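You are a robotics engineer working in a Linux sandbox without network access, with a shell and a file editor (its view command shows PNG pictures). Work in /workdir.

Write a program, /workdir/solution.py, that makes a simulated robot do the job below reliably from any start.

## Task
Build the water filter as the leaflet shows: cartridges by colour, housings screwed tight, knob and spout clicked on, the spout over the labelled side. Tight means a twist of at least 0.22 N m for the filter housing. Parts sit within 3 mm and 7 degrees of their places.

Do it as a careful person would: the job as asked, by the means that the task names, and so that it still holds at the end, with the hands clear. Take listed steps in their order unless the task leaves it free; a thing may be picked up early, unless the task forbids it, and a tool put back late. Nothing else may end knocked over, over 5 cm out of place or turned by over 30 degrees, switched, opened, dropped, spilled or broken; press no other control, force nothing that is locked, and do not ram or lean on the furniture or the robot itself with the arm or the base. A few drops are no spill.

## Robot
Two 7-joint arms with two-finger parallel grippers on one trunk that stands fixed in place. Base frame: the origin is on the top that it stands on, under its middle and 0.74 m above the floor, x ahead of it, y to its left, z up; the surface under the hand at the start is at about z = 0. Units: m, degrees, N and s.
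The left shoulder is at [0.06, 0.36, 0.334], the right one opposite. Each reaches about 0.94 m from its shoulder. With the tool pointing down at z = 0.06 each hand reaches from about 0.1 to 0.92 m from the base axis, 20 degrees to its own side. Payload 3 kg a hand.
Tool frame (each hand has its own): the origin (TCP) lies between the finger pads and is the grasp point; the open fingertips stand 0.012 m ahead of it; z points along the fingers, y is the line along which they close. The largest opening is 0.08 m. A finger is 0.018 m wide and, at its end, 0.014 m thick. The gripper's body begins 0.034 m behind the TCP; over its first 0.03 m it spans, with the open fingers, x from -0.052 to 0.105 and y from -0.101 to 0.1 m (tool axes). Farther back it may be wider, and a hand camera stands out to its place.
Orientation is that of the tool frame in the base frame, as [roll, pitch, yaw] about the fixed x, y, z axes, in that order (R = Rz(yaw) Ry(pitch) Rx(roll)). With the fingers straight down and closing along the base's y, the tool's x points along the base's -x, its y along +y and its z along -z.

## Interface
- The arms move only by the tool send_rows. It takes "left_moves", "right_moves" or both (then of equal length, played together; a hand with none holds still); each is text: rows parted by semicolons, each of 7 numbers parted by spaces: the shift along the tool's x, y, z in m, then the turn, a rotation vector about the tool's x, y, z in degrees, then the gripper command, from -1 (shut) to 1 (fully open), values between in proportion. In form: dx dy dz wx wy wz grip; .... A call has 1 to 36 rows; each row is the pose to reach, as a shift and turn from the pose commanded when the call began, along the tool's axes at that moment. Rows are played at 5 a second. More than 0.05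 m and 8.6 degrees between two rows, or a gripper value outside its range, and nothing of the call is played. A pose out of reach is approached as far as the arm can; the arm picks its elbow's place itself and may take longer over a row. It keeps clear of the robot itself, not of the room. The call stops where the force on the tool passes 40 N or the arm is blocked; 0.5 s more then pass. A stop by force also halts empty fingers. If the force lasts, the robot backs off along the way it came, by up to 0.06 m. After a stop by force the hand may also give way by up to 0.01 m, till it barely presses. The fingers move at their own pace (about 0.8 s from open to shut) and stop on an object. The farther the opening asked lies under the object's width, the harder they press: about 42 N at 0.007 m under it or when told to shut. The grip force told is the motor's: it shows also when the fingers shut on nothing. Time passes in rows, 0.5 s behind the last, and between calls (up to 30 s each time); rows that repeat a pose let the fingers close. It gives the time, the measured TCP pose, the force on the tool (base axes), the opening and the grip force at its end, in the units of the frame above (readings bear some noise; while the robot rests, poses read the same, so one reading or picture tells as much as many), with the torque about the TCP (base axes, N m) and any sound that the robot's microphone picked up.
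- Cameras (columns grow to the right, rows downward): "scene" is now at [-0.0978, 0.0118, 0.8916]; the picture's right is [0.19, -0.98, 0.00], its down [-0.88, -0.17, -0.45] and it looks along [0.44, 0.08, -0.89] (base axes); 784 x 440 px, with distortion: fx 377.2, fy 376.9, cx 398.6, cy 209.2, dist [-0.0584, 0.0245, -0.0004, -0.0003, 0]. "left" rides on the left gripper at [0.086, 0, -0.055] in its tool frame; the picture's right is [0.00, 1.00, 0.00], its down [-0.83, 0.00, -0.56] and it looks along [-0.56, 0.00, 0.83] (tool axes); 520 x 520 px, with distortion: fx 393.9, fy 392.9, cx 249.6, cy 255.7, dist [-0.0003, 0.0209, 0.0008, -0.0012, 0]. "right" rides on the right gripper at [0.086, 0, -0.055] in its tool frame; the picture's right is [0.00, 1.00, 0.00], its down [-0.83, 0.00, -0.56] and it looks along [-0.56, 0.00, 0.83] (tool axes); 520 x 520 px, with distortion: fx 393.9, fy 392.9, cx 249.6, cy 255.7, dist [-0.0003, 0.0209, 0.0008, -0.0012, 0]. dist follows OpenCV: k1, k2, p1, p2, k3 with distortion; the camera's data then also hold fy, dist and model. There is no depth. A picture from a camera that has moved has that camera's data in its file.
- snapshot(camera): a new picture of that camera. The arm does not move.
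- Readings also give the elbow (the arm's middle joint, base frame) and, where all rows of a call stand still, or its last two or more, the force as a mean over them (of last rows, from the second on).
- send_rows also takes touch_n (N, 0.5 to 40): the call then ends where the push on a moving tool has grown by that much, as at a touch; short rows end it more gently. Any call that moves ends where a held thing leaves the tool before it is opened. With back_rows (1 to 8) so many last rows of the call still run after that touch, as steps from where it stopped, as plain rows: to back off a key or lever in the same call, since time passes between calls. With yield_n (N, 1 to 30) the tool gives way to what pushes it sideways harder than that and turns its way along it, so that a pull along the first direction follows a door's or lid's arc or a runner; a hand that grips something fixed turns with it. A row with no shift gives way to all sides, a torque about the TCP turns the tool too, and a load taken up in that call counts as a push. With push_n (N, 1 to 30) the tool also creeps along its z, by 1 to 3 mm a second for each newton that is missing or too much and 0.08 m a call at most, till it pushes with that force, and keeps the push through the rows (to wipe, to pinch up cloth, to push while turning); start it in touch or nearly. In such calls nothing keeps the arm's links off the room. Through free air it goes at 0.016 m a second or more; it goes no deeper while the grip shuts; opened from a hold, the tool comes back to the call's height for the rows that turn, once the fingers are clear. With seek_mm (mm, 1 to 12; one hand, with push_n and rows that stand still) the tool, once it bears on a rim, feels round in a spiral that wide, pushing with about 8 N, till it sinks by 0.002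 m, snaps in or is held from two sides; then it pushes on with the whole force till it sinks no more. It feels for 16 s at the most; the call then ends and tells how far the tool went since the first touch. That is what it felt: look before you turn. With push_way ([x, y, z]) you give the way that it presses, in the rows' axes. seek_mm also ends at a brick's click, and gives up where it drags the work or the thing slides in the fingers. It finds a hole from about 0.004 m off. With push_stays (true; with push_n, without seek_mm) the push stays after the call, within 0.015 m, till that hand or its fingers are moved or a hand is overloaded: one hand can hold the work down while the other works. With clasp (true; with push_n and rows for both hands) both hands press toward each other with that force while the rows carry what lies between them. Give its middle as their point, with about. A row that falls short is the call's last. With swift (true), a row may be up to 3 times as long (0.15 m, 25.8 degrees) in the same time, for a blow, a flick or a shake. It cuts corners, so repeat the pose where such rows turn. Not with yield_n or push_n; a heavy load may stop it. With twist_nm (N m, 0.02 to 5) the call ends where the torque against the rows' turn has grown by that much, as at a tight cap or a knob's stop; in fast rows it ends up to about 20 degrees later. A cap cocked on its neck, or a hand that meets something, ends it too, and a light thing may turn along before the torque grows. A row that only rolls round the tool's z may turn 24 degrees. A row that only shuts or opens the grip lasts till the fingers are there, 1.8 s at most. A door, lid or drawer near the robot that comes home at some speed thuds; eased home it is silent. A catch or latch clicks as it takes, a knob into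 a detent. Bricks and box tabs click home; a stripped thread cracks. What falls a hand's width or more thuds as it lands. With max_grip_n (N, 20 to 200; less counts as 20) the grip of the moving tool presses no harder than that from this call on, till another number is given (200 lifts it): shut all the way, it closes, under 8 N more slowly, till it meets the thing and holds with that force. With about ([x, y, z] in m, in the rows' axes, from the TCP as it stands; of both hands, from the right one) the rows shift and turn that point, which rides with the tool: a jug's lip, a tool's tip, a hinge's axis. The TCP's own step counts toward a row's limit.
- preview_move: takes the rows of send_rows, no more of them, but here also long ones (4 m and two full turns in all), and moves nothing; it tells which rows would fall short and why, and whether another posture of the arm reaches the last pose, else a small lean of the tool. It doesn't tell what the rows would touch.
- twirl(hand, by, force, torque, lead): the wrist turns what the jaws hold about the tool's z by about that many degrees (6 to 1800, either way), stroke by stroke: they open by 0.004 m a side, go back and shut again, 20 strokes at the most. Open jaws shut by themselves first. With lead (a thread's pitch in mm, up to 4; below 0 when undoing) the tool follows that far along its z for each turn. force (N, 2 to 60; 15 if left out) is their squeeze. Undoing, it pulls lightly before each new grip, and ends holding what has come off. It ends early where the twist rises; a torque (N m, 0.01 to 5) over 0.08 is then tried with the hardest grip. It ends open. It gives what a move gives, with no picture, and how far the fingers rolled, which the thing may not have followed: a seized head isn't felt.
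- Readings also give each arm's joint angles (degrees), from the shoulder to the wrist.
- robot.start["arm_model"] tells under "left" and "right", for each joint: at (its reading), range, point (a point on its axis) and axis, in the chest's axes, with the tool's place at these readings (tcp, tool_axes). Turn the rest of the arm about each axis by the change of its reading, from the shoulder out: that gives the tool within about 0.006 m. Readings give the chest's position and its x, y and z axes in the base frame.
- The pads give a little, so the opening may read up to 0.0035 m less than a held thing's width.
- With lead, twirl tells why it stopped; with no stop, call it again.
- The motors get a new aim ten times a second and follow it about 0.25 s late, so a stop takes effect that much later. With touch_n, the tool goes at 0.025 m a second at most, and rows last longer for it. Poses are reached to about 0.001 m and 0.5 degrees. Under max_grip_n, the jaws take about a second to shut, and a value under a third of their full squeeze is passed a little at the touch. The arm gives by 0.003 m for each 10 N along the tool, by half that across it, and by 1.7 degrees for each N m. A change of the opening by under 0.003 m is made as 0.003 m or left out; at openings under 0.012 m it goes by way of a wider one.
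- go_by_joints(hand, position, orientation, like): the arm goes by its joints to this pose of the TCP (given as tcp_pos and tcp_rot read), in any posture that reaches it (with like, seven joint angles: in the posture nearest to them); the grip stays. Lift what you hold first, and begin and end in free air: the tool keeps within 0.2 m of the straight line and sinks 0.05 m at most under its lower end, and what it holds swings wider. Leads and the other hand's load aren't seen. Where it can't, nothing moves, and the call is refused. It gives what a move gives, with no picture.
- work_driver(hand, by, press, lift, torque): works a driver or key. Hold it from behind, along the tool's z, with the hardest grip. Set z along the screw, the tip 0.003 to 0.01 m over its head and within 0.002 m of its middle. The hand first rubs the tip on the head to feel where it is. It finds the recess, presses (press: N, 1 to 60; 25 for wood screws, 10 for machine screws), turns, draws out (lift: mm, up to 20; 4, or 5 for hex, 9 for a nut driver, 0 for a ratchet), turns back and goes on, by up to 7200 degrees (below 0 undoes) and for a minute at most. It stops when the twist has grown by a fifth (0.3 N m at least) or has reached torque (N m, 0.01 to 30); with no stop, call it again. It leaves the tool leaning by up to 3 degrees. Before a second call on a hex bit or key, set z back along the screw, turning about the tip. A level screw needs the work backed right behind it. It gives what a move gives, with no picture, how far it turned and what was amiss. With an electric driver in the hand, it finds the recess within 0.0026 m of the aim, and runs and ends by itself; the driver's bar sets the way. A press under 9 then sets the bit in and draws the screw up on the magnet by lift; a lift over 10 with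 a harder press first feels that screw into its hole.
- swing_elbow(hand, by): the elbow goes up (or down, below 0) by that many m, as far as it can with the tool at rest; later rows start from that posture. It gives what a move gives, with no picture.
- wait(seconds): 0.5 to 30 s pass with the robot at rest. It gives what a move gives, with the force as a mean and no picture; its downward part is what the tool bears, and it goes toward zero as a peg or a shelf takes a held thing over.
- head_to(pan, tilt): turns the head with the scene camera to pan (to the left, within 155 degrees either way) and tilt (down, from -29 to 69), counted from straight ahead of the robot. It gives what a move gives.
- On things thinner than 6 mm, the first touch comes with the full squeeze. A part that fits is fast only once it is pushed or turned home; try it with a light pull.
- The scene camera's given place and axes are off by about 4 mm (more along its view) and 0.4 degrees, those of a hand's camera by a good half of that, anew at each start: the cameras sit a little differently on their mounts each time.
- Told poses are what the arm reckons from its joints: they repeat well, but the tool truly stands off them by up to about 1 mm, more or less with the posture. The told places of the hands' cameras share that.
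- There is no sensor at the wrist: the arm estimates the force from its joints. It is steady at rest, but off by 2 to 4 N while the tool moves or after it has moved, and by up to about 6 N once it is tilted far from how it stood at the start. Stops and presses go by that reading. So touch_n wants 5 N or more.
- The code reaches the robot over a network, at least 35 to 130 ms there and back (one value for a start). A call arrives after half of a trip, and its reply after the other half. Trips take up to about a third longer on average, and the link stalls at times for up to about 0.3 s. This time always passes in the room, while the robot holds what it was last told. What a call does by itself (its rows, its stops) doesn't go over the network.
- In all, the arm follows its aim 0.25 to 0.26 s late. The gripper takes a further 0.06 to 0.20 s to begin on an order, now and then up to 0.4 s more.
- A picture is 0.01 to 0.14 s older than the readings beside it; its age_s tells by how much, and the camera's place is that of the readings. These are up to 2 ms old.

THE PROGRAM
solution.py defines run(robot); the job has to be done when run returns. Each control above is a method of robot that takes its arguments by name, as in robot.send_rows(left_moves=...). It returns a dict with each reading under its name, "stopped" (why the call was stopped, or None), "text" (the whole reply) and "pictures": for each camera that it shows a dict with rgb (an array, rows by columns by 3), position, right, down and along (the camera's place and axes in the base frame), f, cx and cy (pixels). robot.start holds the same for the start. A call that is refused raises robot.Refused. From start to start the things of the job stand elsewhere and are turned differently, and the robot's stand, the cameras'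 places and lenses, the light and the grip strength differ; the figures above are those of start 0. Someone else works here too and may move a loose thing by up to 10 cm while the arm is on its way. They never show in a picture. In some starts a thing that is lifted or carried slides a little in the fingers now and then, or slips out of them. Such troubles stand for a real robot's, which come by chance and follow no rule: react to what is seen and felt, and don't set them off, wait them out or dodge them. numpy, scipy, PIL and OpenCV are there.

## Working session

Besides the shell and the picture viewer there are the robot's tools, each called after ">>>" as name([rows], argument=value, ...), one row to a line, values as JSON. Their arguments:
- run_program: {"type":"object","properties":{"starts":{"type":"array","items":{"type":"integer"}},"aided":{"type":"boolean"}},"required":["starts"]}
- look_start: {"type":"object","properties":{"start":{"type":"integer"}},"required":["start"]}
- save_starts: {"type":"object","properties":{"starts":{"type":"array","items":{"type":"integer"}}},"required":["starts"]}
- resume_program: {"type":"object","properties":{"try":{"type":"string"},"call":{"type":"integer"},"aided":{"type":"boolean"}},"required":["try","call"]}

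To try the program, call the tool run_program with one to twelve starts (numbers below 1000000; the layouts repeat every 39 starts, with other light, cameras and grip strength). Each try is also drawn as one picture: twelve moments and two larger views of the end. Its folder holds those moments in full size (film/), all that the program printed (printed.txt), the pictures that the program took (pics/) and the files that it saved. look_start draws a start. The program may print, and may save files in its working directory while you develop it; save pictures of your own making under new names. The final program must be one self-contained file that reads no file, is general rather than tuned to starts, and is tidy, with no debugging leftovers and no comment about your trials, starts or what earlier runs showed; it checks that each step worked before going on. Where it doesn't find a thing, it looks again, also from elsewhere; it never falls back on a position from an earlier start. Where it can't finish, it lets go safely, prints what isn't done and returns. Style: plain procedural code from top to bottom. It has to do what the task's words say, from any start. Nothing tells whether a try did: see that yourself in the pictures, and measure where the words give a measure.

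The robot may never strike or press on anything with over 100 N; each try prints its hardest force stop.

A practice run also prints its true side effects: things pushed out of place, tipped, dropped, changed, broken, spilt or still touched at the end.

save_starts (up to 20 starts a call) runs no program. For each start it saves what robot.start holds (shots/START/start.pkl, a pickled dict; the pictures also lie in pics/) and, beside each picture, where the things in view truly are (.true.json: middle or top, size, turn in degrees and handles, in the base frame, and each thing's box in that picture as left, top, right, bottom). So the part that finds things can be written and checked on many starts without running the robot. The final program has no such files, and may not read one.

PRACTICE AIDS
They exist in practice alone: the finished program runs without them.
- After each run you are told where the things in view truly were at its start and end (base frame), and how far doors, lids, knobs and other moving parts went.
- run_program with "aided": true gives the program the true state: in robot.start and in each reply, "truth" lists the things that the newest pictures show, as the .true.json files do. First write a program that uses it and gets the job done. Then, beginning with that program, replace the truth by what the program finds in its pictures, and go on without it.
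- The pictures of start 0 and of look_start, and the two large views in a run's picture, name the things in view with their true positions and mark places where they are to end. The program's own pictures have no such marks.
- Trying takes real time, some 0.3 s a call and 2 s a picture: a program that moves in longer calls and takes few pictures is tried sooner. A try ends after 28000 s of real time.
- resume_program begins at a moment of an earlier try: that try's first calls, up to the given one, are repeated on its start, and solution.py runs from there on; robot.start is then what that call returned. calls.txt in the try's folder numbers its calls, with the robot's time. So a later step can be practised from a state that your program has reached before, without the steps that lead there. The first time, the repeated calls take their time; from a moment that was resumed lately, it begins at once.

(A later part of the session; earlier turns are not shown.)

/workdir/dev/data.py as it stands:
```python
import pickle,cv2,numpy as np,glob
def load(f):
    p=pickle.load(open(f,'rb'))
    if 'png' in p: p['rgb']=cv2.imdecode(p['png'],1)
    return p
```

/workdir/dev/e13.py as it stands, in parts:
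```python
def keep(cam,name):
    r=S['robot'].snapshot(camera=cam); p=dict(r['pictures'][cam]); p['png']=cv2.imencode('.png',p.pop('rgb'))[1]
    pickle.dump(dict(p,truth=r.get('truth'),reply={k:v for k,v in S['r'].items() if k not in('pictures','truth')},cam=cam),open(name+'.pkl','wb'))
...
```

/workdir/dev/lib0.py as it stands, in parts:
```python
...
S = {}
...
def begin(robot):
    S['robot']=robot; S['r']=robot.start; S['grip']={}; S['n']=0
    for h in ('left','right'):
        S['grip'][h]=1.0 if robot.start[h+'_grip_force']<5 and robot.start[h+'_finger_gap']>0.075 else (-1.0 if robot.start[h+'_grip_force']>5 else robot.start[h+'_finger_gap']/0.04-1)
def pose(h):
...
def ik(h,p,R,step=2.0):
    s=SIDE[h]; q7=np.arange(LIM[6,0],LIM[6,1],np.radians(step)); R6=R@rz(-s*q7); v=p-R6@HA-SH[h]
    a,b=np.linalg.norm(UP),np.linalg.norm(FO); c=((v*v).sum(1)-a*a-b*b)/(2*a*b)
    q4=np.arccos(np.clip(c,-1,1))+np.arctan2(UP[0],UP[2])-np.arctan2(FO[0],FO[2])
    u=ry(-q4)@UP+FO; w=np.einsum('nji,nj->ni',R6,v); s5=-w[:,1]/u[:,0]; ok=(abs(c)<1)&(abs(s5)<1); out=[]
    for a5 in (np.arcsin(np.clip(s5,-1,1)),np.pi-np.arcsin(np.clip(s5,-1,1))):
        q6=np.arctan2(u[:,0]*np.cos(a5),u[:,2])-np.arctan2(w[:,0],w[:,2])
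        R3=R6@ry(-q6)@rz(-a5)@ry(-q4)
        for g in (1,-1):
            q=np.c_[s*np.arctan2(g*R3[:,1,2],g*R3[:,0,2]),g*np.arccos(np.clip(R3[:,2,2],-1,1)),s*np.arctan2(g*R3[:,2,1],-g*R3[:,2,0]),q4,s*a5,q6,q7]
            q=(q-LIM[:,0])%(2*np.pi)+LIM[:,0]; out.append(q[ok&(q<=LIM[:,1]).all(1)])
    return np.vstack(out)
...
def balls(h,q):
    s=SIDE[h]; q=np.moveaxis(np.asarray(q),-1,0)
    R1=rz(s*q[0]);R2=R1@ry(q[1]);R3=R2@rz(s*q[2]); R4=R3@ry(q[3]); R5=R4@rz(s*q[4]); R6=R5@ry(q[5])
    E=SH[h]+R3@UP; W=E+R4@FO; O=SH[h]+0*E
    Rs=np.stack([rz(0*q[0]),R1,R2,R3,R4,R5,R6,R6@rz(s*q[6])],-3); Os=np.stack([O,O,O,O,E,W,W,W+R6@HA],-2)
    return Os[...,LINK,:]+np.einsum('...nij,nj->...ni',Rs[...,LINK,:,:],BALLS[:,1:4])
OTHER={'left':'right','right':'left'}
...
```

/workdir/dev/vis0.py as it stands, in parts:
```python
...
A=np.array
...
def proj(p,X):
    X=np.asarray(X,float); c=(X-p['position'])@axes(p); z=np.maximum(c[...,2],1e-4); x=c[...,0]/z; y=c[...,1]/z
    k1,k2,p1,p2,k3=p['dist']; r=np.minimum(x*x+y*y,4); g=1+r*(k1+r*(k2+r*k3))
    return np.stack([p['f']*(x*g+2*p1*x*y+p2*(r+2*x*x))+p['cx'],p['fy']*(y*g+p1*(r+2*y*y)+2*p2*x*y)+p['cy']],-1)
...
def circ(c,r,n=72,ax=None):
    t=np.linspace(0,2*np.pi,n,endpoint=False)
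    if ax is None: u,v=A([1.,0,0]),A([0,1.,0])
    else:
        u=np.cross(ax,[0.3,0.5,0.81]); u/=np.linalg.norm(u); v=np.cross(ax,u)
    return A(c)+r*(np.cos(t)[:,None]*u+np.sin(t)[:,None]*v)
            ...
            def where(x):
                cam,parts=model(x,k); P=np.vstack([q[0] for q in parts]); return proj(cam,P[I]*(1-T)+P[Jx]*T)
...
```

View /workdir/view/a.png

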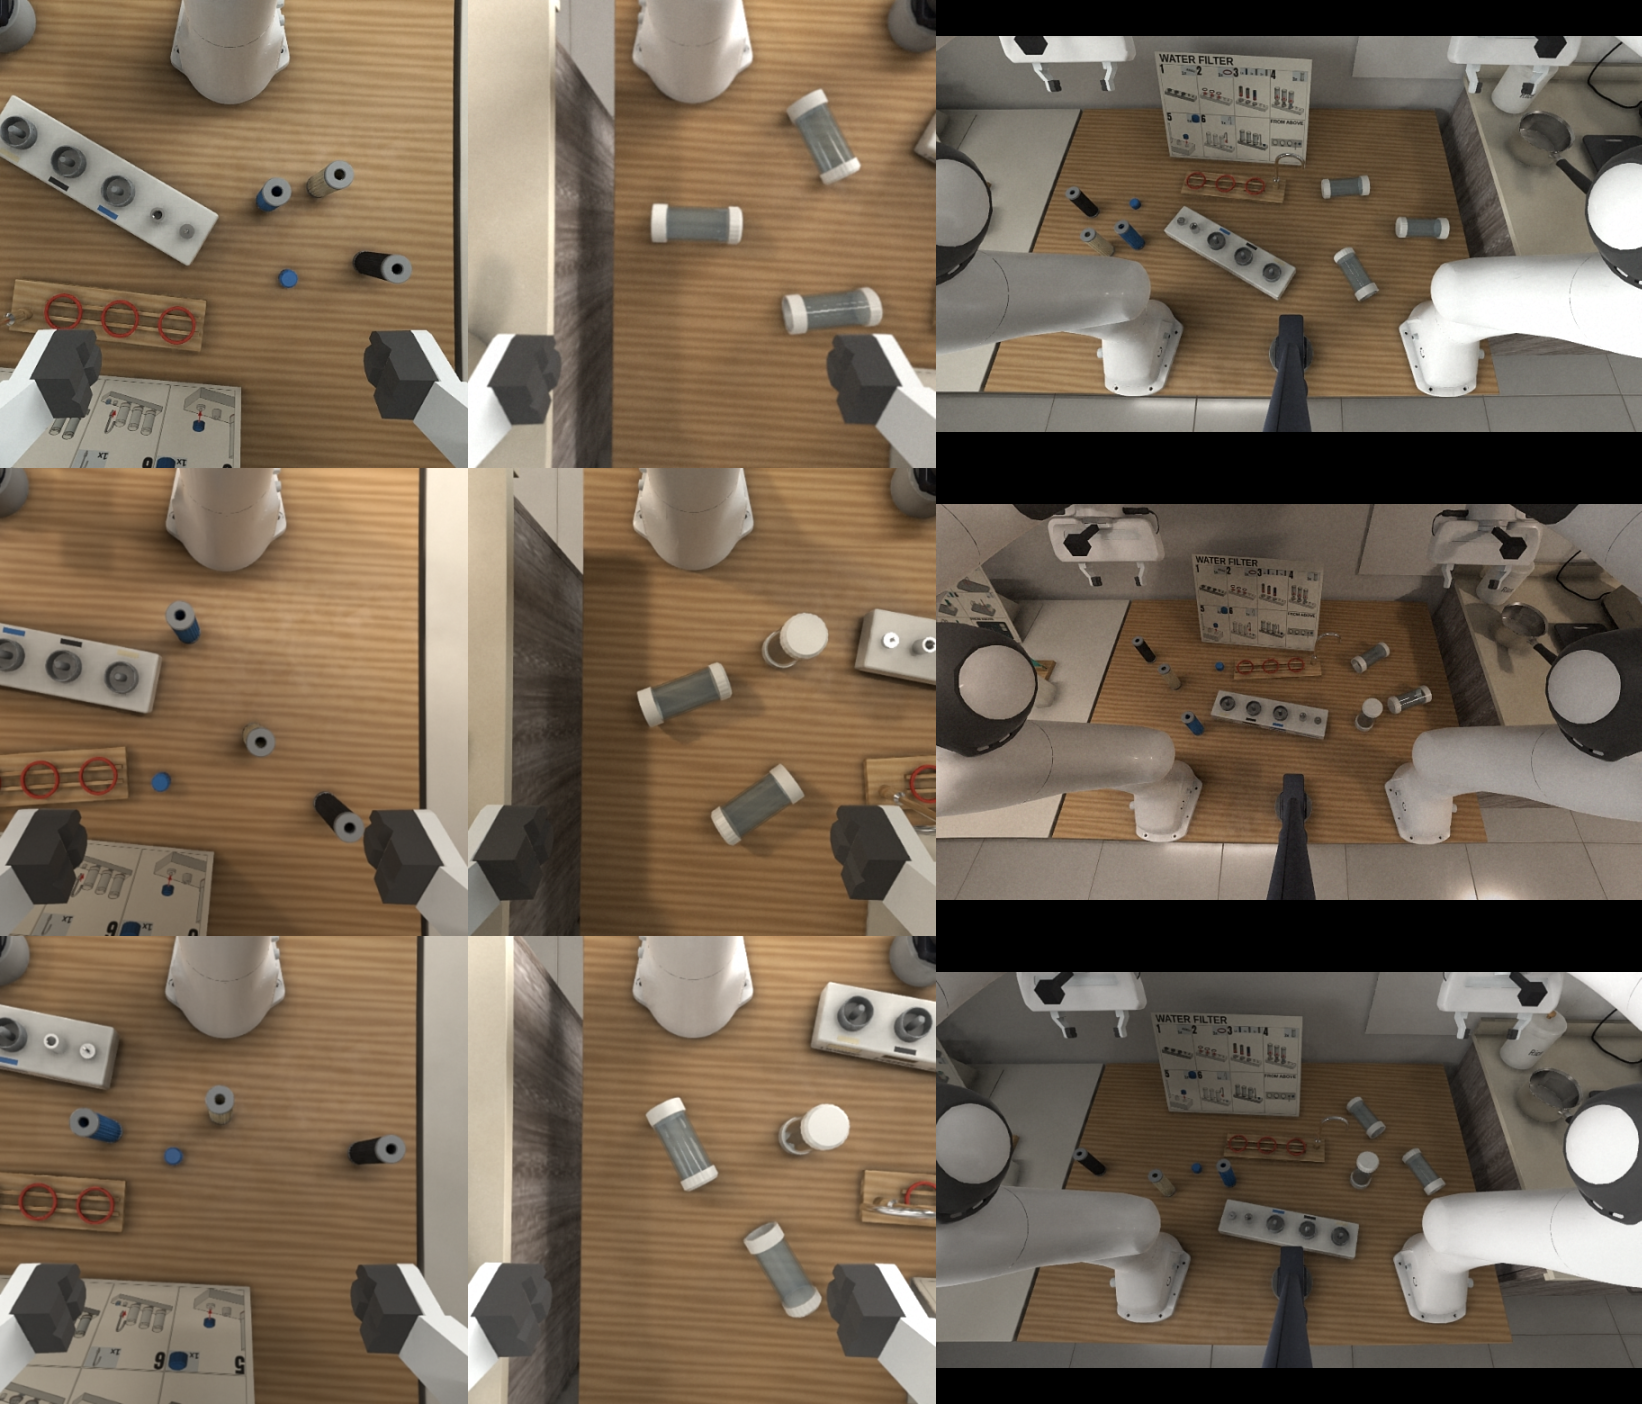

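```bash
cd /workdir; cat > dev/t8.py <<'E'
import sys; sys.path.insert(0,'dev')
from vis0 import *
from data import load
import glob,collections
D=collections.defaultdict(list)
def feat(c):
    l=np.log(c+4.0); return np.stack([l[...,0]-l[...,2],l[...,1]-(l[...,0]+l[...,2])/2,l.mean(-1)],-1)
for f in sorted(glob.glob('runs/019_*/[AB]_*.pkl')):
    p=load(f); im=cv2.GaussianBlur(p['rgb'].astype(np.float32),(0,0),0.6); H,W=im.shape[:2]; F=feat(im)
    def samp(P):
        uv=np.round(proj(p,A(P).reshape(-1,3))).astype(int); ok=(uv>=0).all(1)&(uv[:,0]<W)&(uv[:,1]<H)
        if p['cam']!='scene': ok&=uv[:,1]<355
        return F[uv[ok,1],uv[ok,0]]
    X,Y=np.meshgrid(np.arange(0.15,0.7,0.01),np.arange(-0.5,0.5,0.01)); t=samp(np.stack([X,Y,0*X],-1)); t=t[t[:,0]>np.median(t[:,0])-0.2]; w=np.median(t,0); D['woodabs'].append(w)
    D['wood']+=list(t[::10]-w)
    def add(k,P):
        s=samp(P)
        if len(s): D[k].append(np.median(s,0)-w)
    for t in p['truth']:
        c=A(t['centre']); n=t['name']; a=np.radians(t['yaw']); u=A([np.cos(a),np.sin(a),0]); v=A([-u[1],u[0],0]); z=A([0,0,1.]); c0=c*[1,1,0]
        to=(p['position']-c)*[1,1,0]; d=np.linalg.norm(to); to/=d
        if 'base' in n:
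            add('base',[c0+u*x+v*0.033+z*0.036 for x in np.arange(-0.16,0.16,0.02)])
            for k,x in zip(('lsed','lcar','lmin'),(-0.135,-0.05,0.035)):
                add(k,[c0+u*(x+e)-v*0.036+z*0.036 for e in(-0.008,0,0.008)]); add('neck',circ(c0+u*x+z*0.05,0.015,12))
        if 'ring' in n: add('ring',circ(c+z*0.001,0.026,24))
        if 'board' in n: add('board',[c0+u*x+v*0.034+z*0.012 for x in np.arange(-0.14,0.14,0.01)])
        if 'knob' in n: add('knob',circ(c0+z*0.02,0.006,8))
        if 'cartridge' in n:
            add('ccap',circ(c0+z*0.112,0.013,12)); add('bore',[c0+z*0.112])
            if d>0.15: add(n[:4],[c0+to*0.018+z*h for h in np.arange(0.03,0.08,0.01)])
        if 'housing' in n:
            if t['tilt']==0: add('htop',circ(c0+z*0.13,0.015,12))
            else: add('tube',circ(c+z*0.02,0.01,12))
for k,v in D.items():
    v=A(v); print('%8s'%k,len(v),*[np.round(np.percentile(v[:,i],[1,10,50,90,99]),2) for i in range(3)])
E
python3 dev/t8.py
```

```text
 woodabs 60 [0.37 0.42 0.54 0.69 0.81] [0.02 0.04 0.05 0.07 0.09] [4.11 4.21 4.63 4.76 4.85]
    wood 12576 [-0.17 -0.06 -0.    0.06  0.21] [-0.1  -0.01 -0.    0.01  0.03] [-0.62 -0.25 -0.    0.18  0.33]
    base 58 [-0.58 -0.55 -0.5  -0.46 -0.45] [-0.05 -0.05 -0.04 -0.03 -0.02] [0.36 0.42 0.59 0.71 0.88]
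    lsed 46 [-0.52 -0.43 -0.35 -0.3  -0.27] [-0.04 -0.02 -0.    0.01  0.01] [0.18 0.29 0.44 0.59 0.72]
    neck 142 [-0.58 -0.56 -0.51 -0.48 -0.46] [-0.05 -0.05 -0.04 -0.03 -0.03] [-0.7  -0.47 -0.18  0.06  0.21]
    lcar 48 [-0.57 -0.53 -0.49 -0.45 -0.42] [-0.06 -0.05 -0.04 -0.03 -0.02] [-0.9  -0.81 -0.33  0.21  0.5 ]
    lmin 48 [-1.36 -1.21 -1.   -0.7  -0.6 ] [-0.08 -0.06 -0.05 -0.03  0.01] [-0.39 -0.16  0.07  0.37  0.51]
    ring 140 [0.   0.1  0.38 0.54 0.63] [-0.38 -0.33 -0.21 -0.07 -0.01] [-0.59 -0.48 -0.33 -0.18 -0.05]
    ccap 96 [-0.69 -0.6  -0.55 -0.51 -0.37] [-0.06 -0.05 -0.04 -0.03 -0.01] [-0.41  0.11  0.25  0.36  0.46]
    bore 95 [-1.81 -1.61 -0.6  -0.17  0.04] [-0.27 -0.11 -0.04  0.05  0.1 ] [-2.87 -2.46 -1.36  0.13  0.35]
    sedi 29 [-0.48 -0.25 -0.17 -0.05  0.04] [-0.03  0.    0.02  0.03  0.04] [-0.46 -0.29 -0.01  0.25  0.53]
    carb 22 [-0.49 -0.44 -0.39 -0.23 -0.11] [-0.1  -0.07 -0.05 -0.02  0.  ] [-1.72 -1.62 -1.3  -1.15 -1.13]
    knob 36 [-1.68 -1.59 -1.38 -1.09 -0.66] [-0.06 -0.04 -0.    0.04  0.06] [-0.47 -0.24 -0.12  0.06  0.25]
    tube 87 [-0.67 -0.61 -0.54 -0.48 -0.45] [-0.04 -0.03 -0.02 -0.   -0.  ] [-0.29 -0.15  0.03  0.2   0.34]
    mine 32 [-1.65 -1.54 -1.38 -1.23 -1.17] [-0.04  0.01  0.03  0.05  0.07] [-0.91 -0.8  -0.62 -0.38 -0.23]
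    htop 9 [-0.59 -0.57 -0.53 -0.49 -0.49] [-0.06 -0.05 -0.04 -0.03 -0.03] [0.55 0.64 0.74 0.83 0.86]
```

```bash
mkdir -p /workdir/src; cd /workdir; cat > src/p1.py <<'E'
"""Build the water filter in the leaflet's order: rings, cartridges, housings, knob, spout.

Things are found by their colours in overhead pictures and measured by fitting their outlines to
close pictures. Every move is checked against a model of the table, the things and the robot.
Poses are 4 x 4 matrices in the base frame; lengths are in metres and angles in degrees.
"""
import itertools
import time

import cv2
import numpy as np
from scipy.sparse.csgraph import dijkstra
from scipy.spatial.transform import Rotation

state = {}
things = {}


class Trouble(Exception):
    """A step did not go as planned."""


# ---------------------------------------------------------------------------------- geometry

X, Y, Z = 0, 1, 2
inverse = np.linalg.inv


def length(vectors):
    return np.sqrt(np.einsum('...i,...i', vectors, vectors))


def ramp(value, low, high):
    return np.clip((value - low) / (high - low), 0, 1)


def shift(x=0.0, y=0.0, z=0.0):
    offset = np.stack(np.broadcast_arrays(x, y, z), -1)
    pose = np.zeros(offset.shape[:-1] + (4, 4)) + np.eye(4)
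    pose[..., :3, 3] = offset
    return pose


def turn(axis, degrees):
    angle = np.radians(degrees)
    i, j = (axis + 1) % 3, (axis + 2) % 3
    pose = np.zeros(np.shape(angle) + (4, 4)) + np.eye(4)
    pose[..., i, i] = pose[..., j, j] = np.cos(angle)
    pose[..., j, i] = np.sin(angle)
    pose[..., i, j] = -np.sin(angle)
    return pose


def as_pose(motion):
    """The pose of six numbers: a shift and a rotation vector."""
    pose = shift(*motion[:3])
    pose[:3, :3] = Rotation.from_rotvec(np.radians(motion[3:])).as_matrix()
    return pose


def as_motion(pose):
    return np.r_[pose[:3, 3], np.degrees(Rotation.from_matrix(pose[:3, :3]).as_rotvec())]


def apply(pose, points):
    return points @ np.swapaxes(pose[..., :3, :3], -1, -2) + pose[..., None, :3, 3]


def tilt_of(pose):
    return np.degrees(np.arccos(np.clip(pose[Z, Z], -1, 1)))


def grid(xs, ys, zs):
    return np.stack(np.meshgrid(xs, ys, zs, indexing='ij'), -1).reshape(-1, 3).astype(float)


def circles(*rims, x=0.0, y=0.0, count=40):
    """Points on level circles, each given as (radius, height)."""
    angle = np.linspace(0, 2 * np.pi, count, endpoint=False)
    return np.vstack([np.c_[x + r * np.cos(angle), y + r * np.sin(angle), z + 0 * angle]
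                      for r, z in rims])


def block(xs, ys, zs, frame=np.eye(4)):
    """A solid is (pose, half sizes, radius): a block has no radius, a rod no half width."""
    low, high = np.sort([xs, ys, zs], 1).T
    return frame @ shift(*(low + high) / 2), (high - low) / 2, 0.0


def rod(radius, zs, x=0.0, y=0.0, frame=np.eye(4)):
    return frame @ shift(x, y, np.mean(zs)), np.array([0, 0, np.ptp(zs) / 2]), radius


def placed(pose, solids):
    return [(pose @ frame, half, radius) for frame, half, radius in solids]


def skin(solids, gap=0.013):
    """Points on the surfaces of solids."""
    found = []
    for frame, half, radius in solids:
        xs, ys, zs = (np.linspace(-h, h, int(2 * h / gap) + 2) for h in half)
        if radius:
            points = circles(*[(radius, z) for z in zs], count=int(6.3 * radius / gap) + 4)
        else:
            points = grid(xs, ys, zs)
            points = points[np.isclose(abs(points), half).any(1)]
        found.append(apply(frame, points))
    return np.vstack(found)


def distance(points, solids, most=0.12):
    """How far each point is from the nearest solid; below zero inside."""
    flat = points.reshape(-1, 3)
    least = np.full(len(flat), most)
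    for frame, half, radius in solids:
        local = abs((flat - frame[:3, 3]) @ frame[:3, :3]) - half
        near = np.flatnonzero((local[:, X] < most + radius) & (local[:, Y] < most + radius))
        x, y, z = local[near].T
        side = np.hypot(x.clip(0), y.clip(0)) + np.maximum(x, y).clip(None, 0) - radius
        gap = np.hypot(side.clip(0), z.clip(0)) + np.maximum(side, z).clip(None, 0)
        least[near] = np.minimum(least[near], gap)
    return least.reshape(points.shape[:-1])


def first_hit(origin, directions, solids, grow):
    """How far rays of unit length run before they enter one of the grown solids."""
    nearest = np.full(len(directions), np.inf)
    for frame, half, radius in solids:
        start = (origin - frame[:3, 3]) @ frame[:3, :3]
        way = frame[:3, :3].T @ directions.T + 1e-12
        size = half + grow + [radius, radius, 0]
        middle, reach = -start[:, None] / way, abs(size[:, None] / way)
        enter, leave = (middle - reach).max(0), (middle + reach).min(0)
        if radius:
            square = way[X] ** 2 + way[Y] ** 2
            middle = -(start[:2] @ way[:2]) / square
            inside = middle ** 2 + (size[X] ** 2 - start[:2] @ start[:2]) / square
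            reach = np.sqrt(inside.clip(0))
            enter, leave = np.maximum(enter, middle - reach), np.minimum(leave, middle + reach)
        nearest = np.where((enter < leave) & (enter > 0), np.minimum(nearest, enter), nearest)
    return nearest


# ---------------------------------------------------------------------------------- the parts
# A part's frame has its origin in the middle of its underside as it is fitted, z up.

NECKS = (-0.135, -0.05, 0.035)
SOCKET, STEM = 0.105, 0.152
COLOURS = ('beige', 'black', 'blue')
RINGS_ON_BOARD = (-0.110, -0.023, 0.064)
SPOUT_ON_BOARD = shift(0.124, 0.010, 0.0125) @ turn(Y, 3)
ARCH = shift(0.035, 0, 0.125)
LEAFLET_FRONT = shift(-0.095) @ turn(Y, 19.5)
SIZE = {'ring': (0.0285, 0.005), 'cartridge': (0.0185, 0.112), 'housing': (0.0285, 0.13),
        'knob': (0.014, 0.02)}

SOLIDS = {
    'base': [block((-0.178, 0.178), (-0.043, 0.043), (0, 0.035)),
             *[rod(0.023, (0.036, 0.053), x) for x in NECKS],
             *[rod(0.006, (0.036, 0.063), x) for x in NECKS],
             rod(0.0105, (0.036, 0.058), SOCKET), rod(0.011, (0.036, 0.044), STEM),
             rod(0.003, (0.044, 0.055), STEM)],
    'board': [block((-0.15, 0.15), (-0.04, 0.04), (0, 0.012)),
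              block((-0.142, 0.096), (-0.014, 0.014), (0.012, 0.02)),
              rod(0.0095, (0.012, 0.032), 0.124, 0.010)],
    'leaflet': [block((0, 0.004), (-0.21, 0.21), (0, 0.282), LEAFLET_FRONT),
                block((0, 0.004), (-0.21, 0.21), (0, 0.282), turn(Z, 180) @ LEAFLET_FRONT)],
    'ring': [rod(0.0275, (0.0005, 0.0045))],
    'cartridge': [rod(0.0185, (0, 0.112))],
    'housing': [rod(0.0285, (0, 0.018)), rod(0.026, (0.018, 0.112)), rod(0.0285, (0.112, 0.127)),
                rod(0.026, (0.127, 0.13))],
    'knob': [rod(0.0135, (0, 0.02))],
    'spout': [rod(0.005, (0, 0.125)), rod(0.009, (0.02, 0.043)), rod(0.005, (0.11, 0.125), 0.07),
              *[rod(0.005, (-0.007, 0.007), -0.0345, 0, ARCH @ turn(Y, a))
                for a in np.arange(11.25, 180, 22.5)]],
}


def rounded_rectangle(half_x, half_y, radius, z):
    return np.vstack([circles((radius, z), x=x * (half_x - radius), y=y * (half_y - radius), count=12)
                      for x in (-1, 1) for y in (-1, 1)])


# Each set of points stands for the outline of its convex hull.
OUTLINES = {
    'base': [np.vstack([rounded_rectangle(0.18, 0.045, 0.004, z) for z in (0.004, 0.032)]
                       + [rounded_rectangle(0.177, 0.042, 0.002, z) for z in (0, 0.036)]),
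             *[circles((0.023, 0.036), (0.023, 0.052), (0.022, 0.053), x=x) for x in NECKS],
             *[grid([x - 0.016, x + 0.016], [-0.04, -0.032], [0.0362]) for x in NECKS[1:]],
             circles((0.0105, 0.036), (0.0105, 0.058), x=SOCKET)],
    'board': [grid([-0.15, 0.15], [-0.04, 0.04], [0, 0.012])],
    'ring': [circles((0.0272, 0), (0.0285, 0.0013), (0.0285, 0.0037), (0.0272, 0.005))],
    'cartridge': [circles((0.0185, 0), (0.0185, 0.112)), circles((0.0185, 0.112)),
                  circles((0.0075, 0.112)), circles((0.0185, 0)), circles((0.0075, 0))],
    'housing': [circles((0.0285, 0), (0.0285, 0.018)), circles((0.026, 0.018), (0.026, 0.112)),
                circles((0.0285, 0.112), (0.0285, 0.127), (0.026, 0.13))],
    'knob': [circles((0.014, 0), (0.014, 0.018), (0.012, 0.02))],
    'spout': [circles((0.009, 0.02), (0.009, 0.043)), circles((0.009, 0.043)),
              circles((0.005, 0.045), (0.005, 0.125)), circles((0.005, 0.11), (0.005, 0.125), x=0.07),
              *[apply(ARCH @ turn(Y, np.array([a, a + 22.5])),
                      circles((0.005, 0), x=-0.035, count=16)).reshape(-1, 3)
                for a in np.arange(0, 180, 22.5)]],
}

E
cat > src/p2.py <<'E'

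# ---------------------------------------------------------------------------------- the robot's shape

HANDS = ('left', 'right')
OTHER = {'left': 'right', 'right': 'left'}
MIRROR = {'left': -1, 'right': 1}
UPPER_ARM, FOREARM, HAND = np.array([[0.0825, 0, 0.316], [-0.0825, 0, 0.384], [-0.088, 0, 0.207]])
JOINT_AXES = (Z, Y, Z, Y, Z, Y, Z)
JOINT_OFFSETS = {3: UPPER_ARM, 4: FOREARM, 6: HAND}
LOWEST = np.array([-164, -99, -164, 6, -164, -33, -209])
HIGHEST = np.array([164, 99, 164, 174, 164, 179, 119])
PARKED = np.array([25., -22, -45, 90, 0, 100, -30])
OVERHEAD = np.array([0., -19, 0, 117, 0, 117, 0])
ASIDE = np.array([[23., 7, 0, 91, 18, 122, 27], [-20, -5, 0, 105, -15, 122, 60]])
FINGERTIP = 0.013
MAST = [rod(0.025, (0, 0.9), frame=turn(Y, -6.8)), rod(0.06, (0, 0.1))]

# Balls that cover an arm: link, centre in the link's frame, radius.
BALLS = np.array([
    [0, 0, 0, -0.27, 0.085], [0, -0.08, 0, -0.28, 0.08], [1, 0, 0, -0.17, 0.06],
    [1, 0, -0.03, -0.09, 0.06], [1, 0, -0.07, 0, 0.062], [1, 0, 0, 0, 0.06], [2, 0, 0.07, 0, 0.062],
    [2, 0, 0.035, 0.08, 0.06], [2, 0, 0, 0.16, 0.058], [3, 0, 0, 0.23, 0.058],
    [3, 0.045, 0.03, 0.28, 0.058], [3, 0.0825, 0.055, 0.316, 0.056], [4, 0, -0.055, 0, 0.056],
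    [4, -0.045, -0.03, 0.04, 0.058], [4, -0.0825, 0, 0.1, 0.058], [5, 0, 0, -0.22, 0.058],
    [5, 0, 0.04, -0.17, 0.045], [5, 0, 0.07, -0.115, 0.04], [5, 0, 0.08, -0.06, 0.04],
    [5, 0, 0.075, 0, 0.055], [6, 0, 0, 0, 0.055], [6, -0.088, 0, -0.035, 0.05],
    [6, -0.088, 0, 0.02, 0.05], [7, 0, 0, -0.13, 0.047], [7, 0, 0.075, -0.11, 0.03],
    [7, 0, -0.075, -0.11, 0.03], [7, 0, 0.077, -0.06, 0.032], [7, 0, -0.077, -0.06, 0.032],
    [7, 0, 0.035, -0.065, 0.034], [7, 0, -0.035, -0.065, 0.034], [7, -0.03, 0, -0.06, 0.028],
    [7, 0.093, 0, -0.065, 0.028], [7, 0.05, 0, -0.08, 0.018], [7, 0, 0.048, -0.012, 0.026],
    [7, 0, -0.048, -0.012, 0.026], [7, 0, 0, -0.01, 0.026]])
BALL_LINK, BALL_RADIUS = BALLS[:, 0].astype(int), BALLS[:, 4]

GRIPPER_BODY = [block((-0.022, 0.022), (-0.102, 0.102), (-0.034, -0.115)),
                block((-0.052, -0.022), (-0.018, 0.018), (-0.04, -0.08)),
                block((0.07, 0.113), (-0.016, 0.016), (-0.042, -0.088)),
                block((0.022, 0.07), (-0.012, 0.012), (-0.06, -0.095))]


def fingers(opening):
    finger = [block((-0.009, 0.009), (0, 0.015), (-0.009, FINGERTIP)),
              block((-0.0105, 0.0105), (-0.012, 0), (-0.03, 0), shift(0, 0.015, -0.008) @ turn(X, 27))]
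    return placed(shift(y=opening / 2), finger) + placed(turn(Z, 180) @ shift(y=opening / 2), finger)


def links(hand, posture):
    """The frames of an arm's eight links; the last is the tool's."""
    frames = [shift(0.06, -0.36 * MIRROR[hand], 0.334) + np.zeros(np.shape(posture)[:-1] + (4, 4))]
    for joint, axis in enumerate(JOINT_AXES):
        step = turn(axis, posture[..., joint] * (MIRROR[hand] if axis == Z else 1))
        step[..., :3, 3] = JOINT_OFFSETS.get(joint, 0)
        frames.append(frames[-1] @ step)
    return np.stack(frames, -3)


def tool_at(hand, posture):
    return links(hand, posture)[..., -1, :, :]


def arm_balls(hand, posture):
    frames = links(hand, posture)[..., BALL_LINK, :3, :]
    return np.einsum('...nij,nj->...ni', frames[..., :3], BALLS[:, 1:4]) + frames[..., 3]


def postures(hand, tool):
    """The postures that reach a tool pose, for the last joint in steps of four degrees."""
    mirror = MIRROR[hand]
    last = np.arange(LOWEST[6] + 3, HIGHEST[6], 4.0)
    wrist = tool @ turn(Z, -mirror * last) @ shift(*-HAND)
    reach = wrist[:, :3, 3] - [0.06, -0.36 * mirror, 0.334]
    upper, fore = length(UPPER_ARM), length(FOREARM)
    cosine = (length(reach) ** 2 - upper ** 2 - fore ** 2) / (2 * upper * fore)
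    elbow = np.degrees(np.arccos(cosine.clip(-1, 1)) + np.arctan2(UPPER_ARM[X], UPPER_ARM[Z])
                       - np.arctan2(FOREARM[X], FOREARM[Z]))
    in_forearm = turn(Y, -elbow)[:, :3, :3] @ UPPER_ARM + FOREARM
    in_wrist = np.einsum('nji,nj->ni', wrist[:, :3, :3], reach)
    sine = -in_wrist[:, Y] / in_forearm[:, X]
    possible = (abs(cosine) < 1) & (abs(sine) < 1)
    angle = np.degrees(np.arcsin(sine.clip(-1, 1)))
    found = []
    for roll, flip in itertools.product((angle, 180 - angle), (1, -1)):
        bend = np.degrees(np.arctan2(in_forearm[:, X] * np.cos(np.radians(roll)), in_forearm[:, Z])
                          - np.arctan2(in_wrist[:, X], in_wrist[:, Z]))
        arm = wrist @ turn(Y, -bend) @ turn(Z, -roll) @ turn(Y, -elbow)
        shoulder = np.degrees([mirror * np.arctan2(flip * arm[:, Y, Z], flip * arm[:, X, Z]),
                               flip * np.arccos(arm[:, Z, Z].clip(-1, 1)),
                               mirror * np.arctan2(flip * arm[:, Z, Y], -flip * arm[:, Z, X])])
        posture = (np.c_[shoulder.T, elbow, mirror * roll, bend, last] - LOWEST) % 360 + LOWEST
        found.append(posture[possible & (posture < HIGHEST).all(1)])
    return np.vstack(found)


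def follow(hand, posture, goal):
    """Where the least joint motion leads on a short way to the goal, and whether it arrives."""
    signs = np.array([MIRROR[hand] if axis == Z else 1 for axis in JOINT_AXES])
    for _ in range(3):
        frames = links(hand, posture)[..., :3, :]
        tool = frames[..., -1, :, :]
        twist = sum(np.cross(tool[..., i], goal[..., :3, i]) for i in range(3)) / 2
        error = np.concatenate([goal[..., :3, 3] - tool[..., 3], 0.3 * twist], -1)
        axes = np.stack([frames[..., i + 1, :, axis] for i, axis in enumerate(JOINT_AXES)], -2)
        axes = axes * signs[:, None]
        levers = tool[..., None, :, 3] - frames[..., 1:, :, 3]
        effect = np.concatenate([np.cross(axes, levers), 0.3 * axes], -1)
        normal = np.swapaxes(effect, -1, -2) @ effect + 1e-5 * np.eye(6)
        posture = posture + np.degrees(effect @ np.linalg.solve(normal, error[..., None]))[..., 0]
    return posture, length(error) < 0.002

E
cat > src/p3.py <<'E'

# ---------------------------------------------------------------------------------- moving the hands

def call(control, **arguments):
    state['reply'] = getattr(state['robot'], control)(**arguments)
    return state['reply']


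def reading(hand, name):
    return np.array(state['reply'][f'{hand}_{name}'], float)


def joints(hand):
    return reading(hand, 'joint angles')


def tool_pose(hand):
    pose = shift(*reading(hand, 'tcp_pos'))
    pose[:3, :3] = Rotation.from_euler('xyz', reading(hand, 'tcp_rot'), degrees=True).as_matrix()
    return pose


def heard(*sounds):
    lines = [line for line in state['reply']['text'].splitlines() if line.startswith('heard')]
    return any(sound in line for sound in sounds for line in lines)


def check_load(hand):
    """Notice a thing that has left the fingers, and keep the place of one that has not."""
    load = state['load']
    if load and load['hand'] == hand:
        if reading(hand, 'finger_gap') < min(load['gap'] - 0.002, 0.6 * load['gap']):
            state['load'] = None
            raise Trouble(f'the {load["name"]} left the fingers')
        things[load['name']]['pose'] = tool_pose(hand) @ load['hold']


def play(hand, motions, **options):
    """Play rows, each a motion from the present pose; tell why they were stopped, if so."""
    rows = ';'.join(' '.join(f'{n:.5f}' for n in (*motion, state['grip'][hand])) for motion in motions)
    stopped = call('send_rows', **{f'{hand}_moves': rows}, **options)['stopped']
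    check_load(hand)
    return stopped


def set_fingers(hand, opening, **options):
    state['grip'][hand] = opening / 0.04 - 1
    play(hand, [np.zeros(6)], **options)


def slide(hand, goal, speed=0.16, **options):
    """Move the tool in a straight line; tell why it was stopped, if so."""
    motion = as_motion(inverse(tool_pose(hand)) @ goal)
    count = int(max(length(motion[:3]) * 5 / speed, length(motion[3:]) / 6)) + 1
    parts = np.arange(1, min(count, 36) + 1) / count
    stopped = play(hand, [motion * part for part in parts], **options)
    return slide(hand, goal, speed, **options) if count > 36 and not stopped else stopped


def reach(hand, goal, speed=0.16, within=0.002, tip=np.zeros(3)):
    """Move through free air, and correct until the tip, given in the tool's frame, is in place."""
    for _ in range(3):
        if slide(hand, goal, speed):
            raise Trouble('the hand met something on its way')
        miss = length(apply(tool_pose(hand), tip[None]) - apply(goal, tip[None]))[0]
        if miss < within:
            return
    if miss > 0.003:
        raise Trouble('the hand fell short of its goal')


def lower_to_touch(hand, goal, force=7, speed=0.02):
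    """Move toward the goal until something is felt; tell how far above the goal that was."""
    slide(hand, goal, speed, touch_n=force)
    return tool_pose(hand)[Z, 3] - goal[Z, 3]


def swing(hand, posture):
    """Go straight in joint space, in legs on which the tool keeps near a straight line."""
    start = joints(hand)
    path = tool_at(hand, np.linspace(start, posture, 9))[:, :3, 3]
    stray = length(path - np.linspace(path[0], path[-1], 9)).max()
    if stray > 0.16 or path[:, Z].min() < min(path[0, Z], path[-1, Z]) - 0.035:
        swing(hand, (start + posture) / 2)
        return swing(hand, posture)
    tool = tool_at(hand, posture)
    angles = Rotation.from_matrix(tool[:3, :3]).as_euler('xyz', degrees=True)
    reply = call('go_by_joints', hand=hand, position=tool[:3, 3].tolist(),
                 orientation=angles.tolist(), like=posture.tolist())
    check_load(hand)
    if reply['stopped'] or length(tool_pose(hand)[:3, 3] - tool[:3, 3]) > 0.01:
        raise Trouble('the arm was stopped on its way')

E
cat > src/p4.py <<'E'

# ---------------------------------------------------------------------------------- pictures

def project(view, points):
    """The pixels of points, and how far ahead of the camera they lie."""
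    local = (points - view['pose'][:3, 3]) @ view['pose'][:3, :3]
    ahead = local[..., Z].clip(1e-4)
    x, y = local[..., X] / ahead, local[..., Y] / ahead
    k1, k2, p1, p2, k3 = view['dist']
    square = np.minimum(x * x + y * y, 4)
    radial = 1 + square * (k1 + square * (k2 + square * k3))
    u = x * radial + 2 * p1 * x * y + p2 * (square + 2 * x * x)
    v = y * radial + 2 * p2 * x * y + p1 * (square + 2 * y * y)
    return np.stack([view['f'] * u + view['cx'], view['fy'] * v + view['cy']], -1)


def in_frame(view, pixels):
    height, width = view['image'].shape[:2]
    u, v = pixels[..., 0], pixels[..., 1]
    return (u > 2) & (u < width - 3) & (v > 2) & (v < height - 3)


def sample(view, image, points):
    """The picture's values at those of the points that lie in it."""
    pixels = project(view, points)
    u, v = np.rint(pixels[in_frame(view, pixels)]).astype(int).T
    return image[v, u]


def colour_maps(view):
    """How much each pixel is of each colour, judged against the table's wood in this camera."""
    red, green, blue = np.moveaxis(np.log(view['image'] + 4), -1, 0)
    colour = np.stack([red - blue, green - (red + blue) / 2, (red + green + blue) / 3], -1)
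    if view['camera'] not in state['wood']:
        table = sample(view, colour, grid(np.arange(0.15, 0.7, 0.01), np.arange(-0.5, 0.5, 0.01), 0))
        state['wood'][view['camera']] = np.median(table[table[:, 0] > np.median(table[:, 0]) - 0.2], 0)
    warmth, tint, light = np.moveaxis(colour - state['wood'][view['camera']], -1, 0)
    maps = {'light': light, 'black': ramp(light, -0.6, -1.0),
            'red': ramp(tint, -0.04, -0.16) * ramp(warmth, -0.3, -0.1),
            'blue': ramp(warmth, -0.7, -1.0) * ramp(light, -1.7, -1.3),
            'grey': ramp(warmth, -0.22, -0.4) * ramp(warmth, -0.95, -0.75) * ramp(light, -1.2, -0.9)}
    maps['wood'] = ramp(warmth, -0.38, -0.2) * (1 - maps['red'])
    maps['beige'] = ramp(warmth, -0.45, -0.33) * ramp(tint - 0.12 * warmth, 0.005, 0.03)
    maps['beige'] *= 1 - maps['black']
    return maps


def robot_solids(camera):
    """What of the robot may stand in a camera's view."""
    solids = list(MAST)
    for hand in HANDS:
        shown = (BALL_LINK < 7) | (hand != camera)
        solids += [rod(r, (-0.8 * r, 0.8 * r), frame=shift(*centre))
                   for centre, r in zip(arm_balls(hand, joints(hand))[shown], BALL_RADIUS[shown])]
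        solids += placed(tool_pose(hand), fingers(reading(hand, 'finger_gap')))
    return solids


def take_picture(camera):
    time.sleep(0.2)
    picture = call('snapshot', camera=camera)['pictures'][camera]
    left, _, right = np.linalg.svd(np.column_stack([picture[k] for k in ('right', 'down', 'along')]))
    pose = shift(*picture['position'])
    pose[:3, :3] = left @ right
    view = {key: picture[key] for key in ('f', 'fy', 'cx', 'cy', 'dist')}
    view.update(camera=camera, pose=pose @ state['mount'].get(camera, np.eye(4)),
                image=cv2.GaussianBlur(picture['rgb'].astype(np.float32), (0, 0), 0.7),
                robot=robot_solids(camera))
    view['maps'] = colour_maps(view)
    return view


def solids_of(names):
    return [solid for name in names
            for solid in placed(things[name]['pose'], SOLIDS[things[name]['kind']])]


def all_but(*names):
    return [name for name in things if name not in names]


# ---------------------------------------------------------------------------------- fitting outlines

def outline_points(view, kind, pose, hiding):
    """Points, in the thing's frame, on its visible outlines, with the outlines' normals."""
    points, normals = [], []
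    for part in OUTLINES[kind]:
        pixels = project(view, apply(pose, part)).clip(-1e4, 1e4)
        corners = cv2.convexHull(pixels.astype(np.float32), returnPoints=False).ravel()
        ends = np.roll(corners, -1)
        sides = pixels[ends] - pixels[corners]
        run = np.r_[0, np.cumsum(length(sides))]
        at = np.arange(1.5, run[-1], max(3, run[-1] / 600))
        side = np.searchsorted(run, at, 'right') - 1
        share = ((at - run[side]) / length(sides[side]))[:, None]
        points.append(part[corners[side]] * (1 - share) + part[ends[side]] * share)
        normals.append(sides[side, ::-1] * [1, -1] / length(sides[side])[:, None])
    points, normals = np.vstack(points), np.vstack(normals)
    origin = view['pose'][:3, 3]
    rays = apply(pose, points) - origin
    far = length(rays)
    rays /= far[:, None]
    shown = (in_frame(view, project(view, apply(pose, points)))
             & (first_hit(origin, rays, placed(pose, SOLIDS[kind]), -0.0006) > far - 0.002)
             & (first_hit(origin, rays, hiding + view['robot'], 0.0015) > far - 0.003))
    return points[shown], normals[shown]


def edge_strengths(view, pixels, normals, offsets):
    """How sharply the colour changes at these offsets along each normal."""
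    along = np.r_[offsets[0] - 0.5, offsets, offsets[-1] + 0.5]
    line = (pixels[:, None] + along[:, None] * normals[:, None]).astype(np.float32)
    colours = cv2.remap(view['image'], line[..., 0], line[..., 1], cv2.INTER_CUBIC,
                        borderMode=cv2.BORDER_REPLICATE)
    change = colours[:, 2:] - colours[:, :-2]
    brightness = change.mean(-1)
    return np.hypot(brightness, 2 * length(change - brightness[..., None]))


def best_guess(strengths, offsets, effects, now):
    """Search at random, ever more narrowly, for the change that lays most outline on edges."""
    gain = ramp(strengths, 2, 9) * (strengths >= cv2.dilate(strengths, np.ones((1, 9))) * 0.7)
    rows = np.arange(len(gain))[:, None]
    guesses = np.zeros((1, len(now)))
    for spread in (1.0, 0.6, 0.35, 0.2, 0.1, 0.05):
        guesses = np.repeat(guesses, 1500 // len(guesses), 0)
        guesses[1:] += state['random'].normal(0, spread, guesses[1:].shape)
        blurred = cv2.GaussianBlur(gain, (41, 1), 1 + 4 * spread)
        at = np.rint((effects @ guesses.T - offsets[0]) * 2).astype(int).clip(0, len(offsets) - 1)
        score = blurred[rows, at].mean(0) / blurred.max(1).mean().clip(1e-6)
        guesses = guesses[np.argsort(0.004 * length(guesses + now) ** 2 - score)[:30]]
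    return guesses[0]


def fit(views, kind, pose, frame, spread, hiding, mount_spread=np.zeros(6)):
    """Fit a thing's outlines to pictures.

    The thing may shift and turn in the given frame, and the camera on its mount, by about the
    given spreads. Returns the thing's pose, the camera's correction and the share of the outline
    that lies on edges.
    """
    spread = np.r_[spread, mount_spread]
    steps = np.diag(spread)[spread > 0]
    change = np.zeros(len(steps))

    def posed(change):
        motion = change @ steps
        return frame @ as_pose(motion[:6]) @ inverse(frame) @ pose, as_pose(motion[6:])

    def pixels_of(view, points, change):
        thing, mount = posed(change)
        return project(dict(view, pose=view['pose'] @ mount), apply(thing, points))

    for span in (45, 12, 4, 2.5, 2):
        offsets = np.arange(-span, span + 0.1, 0.5)
        strengths, effects = [], []
        for view in views:
            thing, mount = posed(change)
            points, normals = outline_points(dict(view, pose=view['pose'] @ mount), kind, thing, hiding)
            if len(points):
                pixels = pixels_of(view, points, change)
                strengths.append(edge_strengths(view, pixels, normals, offsets))
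                effects.append(np.column_stack([
                    ((pixels_of(view, points, change + 0.01 * step) - pixels) * normals).sum(1) * 100
                    for step in np.eye(len(change))]))
        if sum(map(len, strengths)) < 12:
            return pose, np.eye(4), 0.0
        strengths, effects = np.vstack(strengths), np.vstack(effects)
        if span > 5:
            scale = span / 45
            some = slice(None, None, len(strengths) // 400 + 1)
            change = change + scale * best_guess(strengths[some], offsets, effects[some] * scale,
                                                 change / scale * (span == 45))
            continue
        middle, before, after = strengths[:, 1:-1], strengths[:, :-2], strengths[:, 2:]
        peaks = middle * (middle >= after) * (middle > before) * np.exp(-(offsets[1:-1] / span) ** 2)
        at = np.arange(len(peaks)), peaks.argmax(1)
        bend = np.maximum(2 * middle[at] - before[at] - after[at], 1e-6)
        miss = offsets[1:-1][at[1]] + (0.25 * (after[at] - before[at]) / bend).clip(-0.5, 0.5)
        weight = ramp(peaks.max(1), 2, 7)
        step = np.zeros(len(change))
        for tolerance in (span / 2, span / 3, 0.7, 0.6):
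            trust = weight / (1 + ((miss - effects @ step) / tolerance) ** 2) ** 2
            normal = effects.T @ (effects * trust[:, None]) + np.eye(len(change))
            step = np.linalg.solve(normal, effects.T @ (trust * miss) - change)
        change = change + step
    return *posed(change), float(np.mean(weight * np.exp(-(miss - effects @ step) ** 2)))

E
cat > dev/off.py <<'E'
import sys,pickle,glob,types,numpy as np,cv2
np.set_printoptions(precision=4,suppress=True,linewidth=220)
def build(parts=None):
    src=''.join(open(f).read() for f in sorted(glob.glob('/workdir/src/p*.py')))
    m=types.ModuleType('sol'); exec(compile(src,'sol','exec'),m.__dict__); m.time=types.SimpleNamespace(sleep=lambda s:0); return m
def load(f):
    p=pickle.load(open(f,'rb'))
    if 'png' in p: p['rgb']=cv2.imdecode(p['png'],1)
    return p
def reset(m):
    m.state.clear(); m.things.clear(); m.state.update(wood={},mount={},random=np.random.default_rng(0),load=None)
def view(m,p,cam=None):
    cam=cam or p.get('cam','right')
    class R:
        def snapshot(s,camera): return dict(p.get('reply',{}),pictures={camera:p})
    m.state['robot']=R()
    if 'reply' not in p:
        old=m.robot_solids
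        if 'tool' in p:
            T=np.eye(4); T[:3,3],T[:3,:3]=p['tool']; m.robot_solids=lambda c:m.placed(T,m.fingers(p['gap']))
        else: m.robot_solids=lambda c:[]
        m.state['wood'].setdefault(cam,np.array([.55,.05,4.6]))
        v=m.take_picture(cam); m.robot_solids=old
    else: v=m.take_picture(cam)
    v['rgb']=p['rgb']; v['truth']=p.get('truth'); return v
def overlay(m,v,items,sc=2,crop=True,hiding=[]):
    im=cv2.resize(v['rgb'][:,:,::-1],None,fx=sc,fy=sc,interpolation=cv2.INTER_CUBIC); U=[]
    for kind,T in items:
        P,N=m.outline_points(v,kind,T,hiding); uv=(m.project(v,m.apply(T,P))+.5)*sc-.5; U.append(uv)
        for q in uv: cv2.circle(im,(int(round(q[0])),int(round(q[1]))),1 if sc>2 else 0,(0,255,0),-1)
    U=np.vstack(U)
    if crop and len(U):
        a=(U.min(0)-25).clip(0).astype(int); b=(U.max(0)+25).astype(int); im=im[a[1]:b[1],a[0]:b[0]]
    return im
def sheet(ims,out,W=1600):
    rows=[];cur=[];w=0
    for i in ims:
        if w+i.shape[1]>W and cur: rows.append(cur);cur=[];w=0
        cur.append(i[:,:W]);w+=i.shape[1]
    rows.append(cur); R=[]
    for r in rows:
        H=max(i.shape[0] for i in r); x=np.hstack([cv2.copyMakeBorder(i,0,H-i.shape[0],0,0,0) for i in r]); R.append(cv2.copyMakeBorder(x,0,0,0,max(0,W-x.shape[1]),0)[:,:W])
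    cv2.imwrite(out,np.vstack(R))
E
cat > dev/t9.py <<'E'
import sys,time; sys.path.insert(0,'dev')
from off import *
m=build(); reset(m); S=m.shift; ims=[]
def go(f,kind,T,spread,frame=None,sc=3):
    v=view(m,load(f)); t=time.time(); fr=S(*T[:3,3]) if frame is None else frame
    T2,_,q=m.fit([v],kind,T,fr,spread,[]); print(f,kind,m.as_motion(T2),round(q,2),round(time.time()-t,2)); ims.append(overlay(m,v,[(kind,T2)],sc))
go('runs/013_start0/h0.pkl','housing',S(0.386,-0.236,0.0285)@m.turn(2,41)@m.turn(1,90)@S(z=-0.065),[.005,.005,.003,0,0,4])
go('runs/013_start0/h4.pkl','housing',S(0.386,-0.236,0.0285)@m.turn(2,41)@m.turn(1,90)@S(z=-0.065),[.005,.005,.003,0,0,4])
go('runs/014_start23/h4.pkl','housing',S(0.349,-0.202,0),[.005,.005,.003,0,0,0],sc=4)
go('runs/013_start39/k0.pkl','knob',S(0.333,0.248,0),[.005,.005,.003,0,0,0],sc=4)
go('runs/014_start23/h4b.pkl','housing',S(0.348,-0.203,0.1),[.004,.004,.004,2,2,0],S(0.348,-0.203,0.22),sc=2)
go('runs/014_start2/k0b.pkl','knob',S(0.491,0.262,0.282),[.004,.004,.004,2,2,0],sc=3)
go('runs/014_start2/k0b.pkl','cartridge',S(0.427,0.331,0),[.005,.005,.003,0,0,0],sc=4)
sheet(ims,'view/a.png')
E
python3 dev/t9.py
```

```text
runs/013_start0/h0.pkl housing [  0.3369  -0.2769   0.0319 -31.9496  85.8239  31.9496] 0.57 0.08
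runs/013_start0/h4.pkl housing [  0.3383  -0.277    0.0252 -31.2972  85.9948  31.2972] 0.54 0.09
runs/014_start23/h4.pkl housing [ 0.3483 -0.2017 -0.0004  0.      0.      0.    ] 0.5 0.08
runs/013_start39/k0.pkl knob [ 0.3339  0.2472 -0.0031  0.      0.      0.    ] 0.76 0.04
runs/014_start23/h4b.pkl housing [ 0.3462 -0.2024  0.1023  0.1763  0.8568  0.    ] 0.5 0.08
runs/014_start2/k0b.pkl knob [0.4906 0.2653 0.2812 0.5591 1.1674 0.    ] 0.73 0.03
runs/014_start2/k0b.pkl cartridge [ 0.4253  0.3366 -0.0065  0.      0.      0.    ] 0.72 0.06
```

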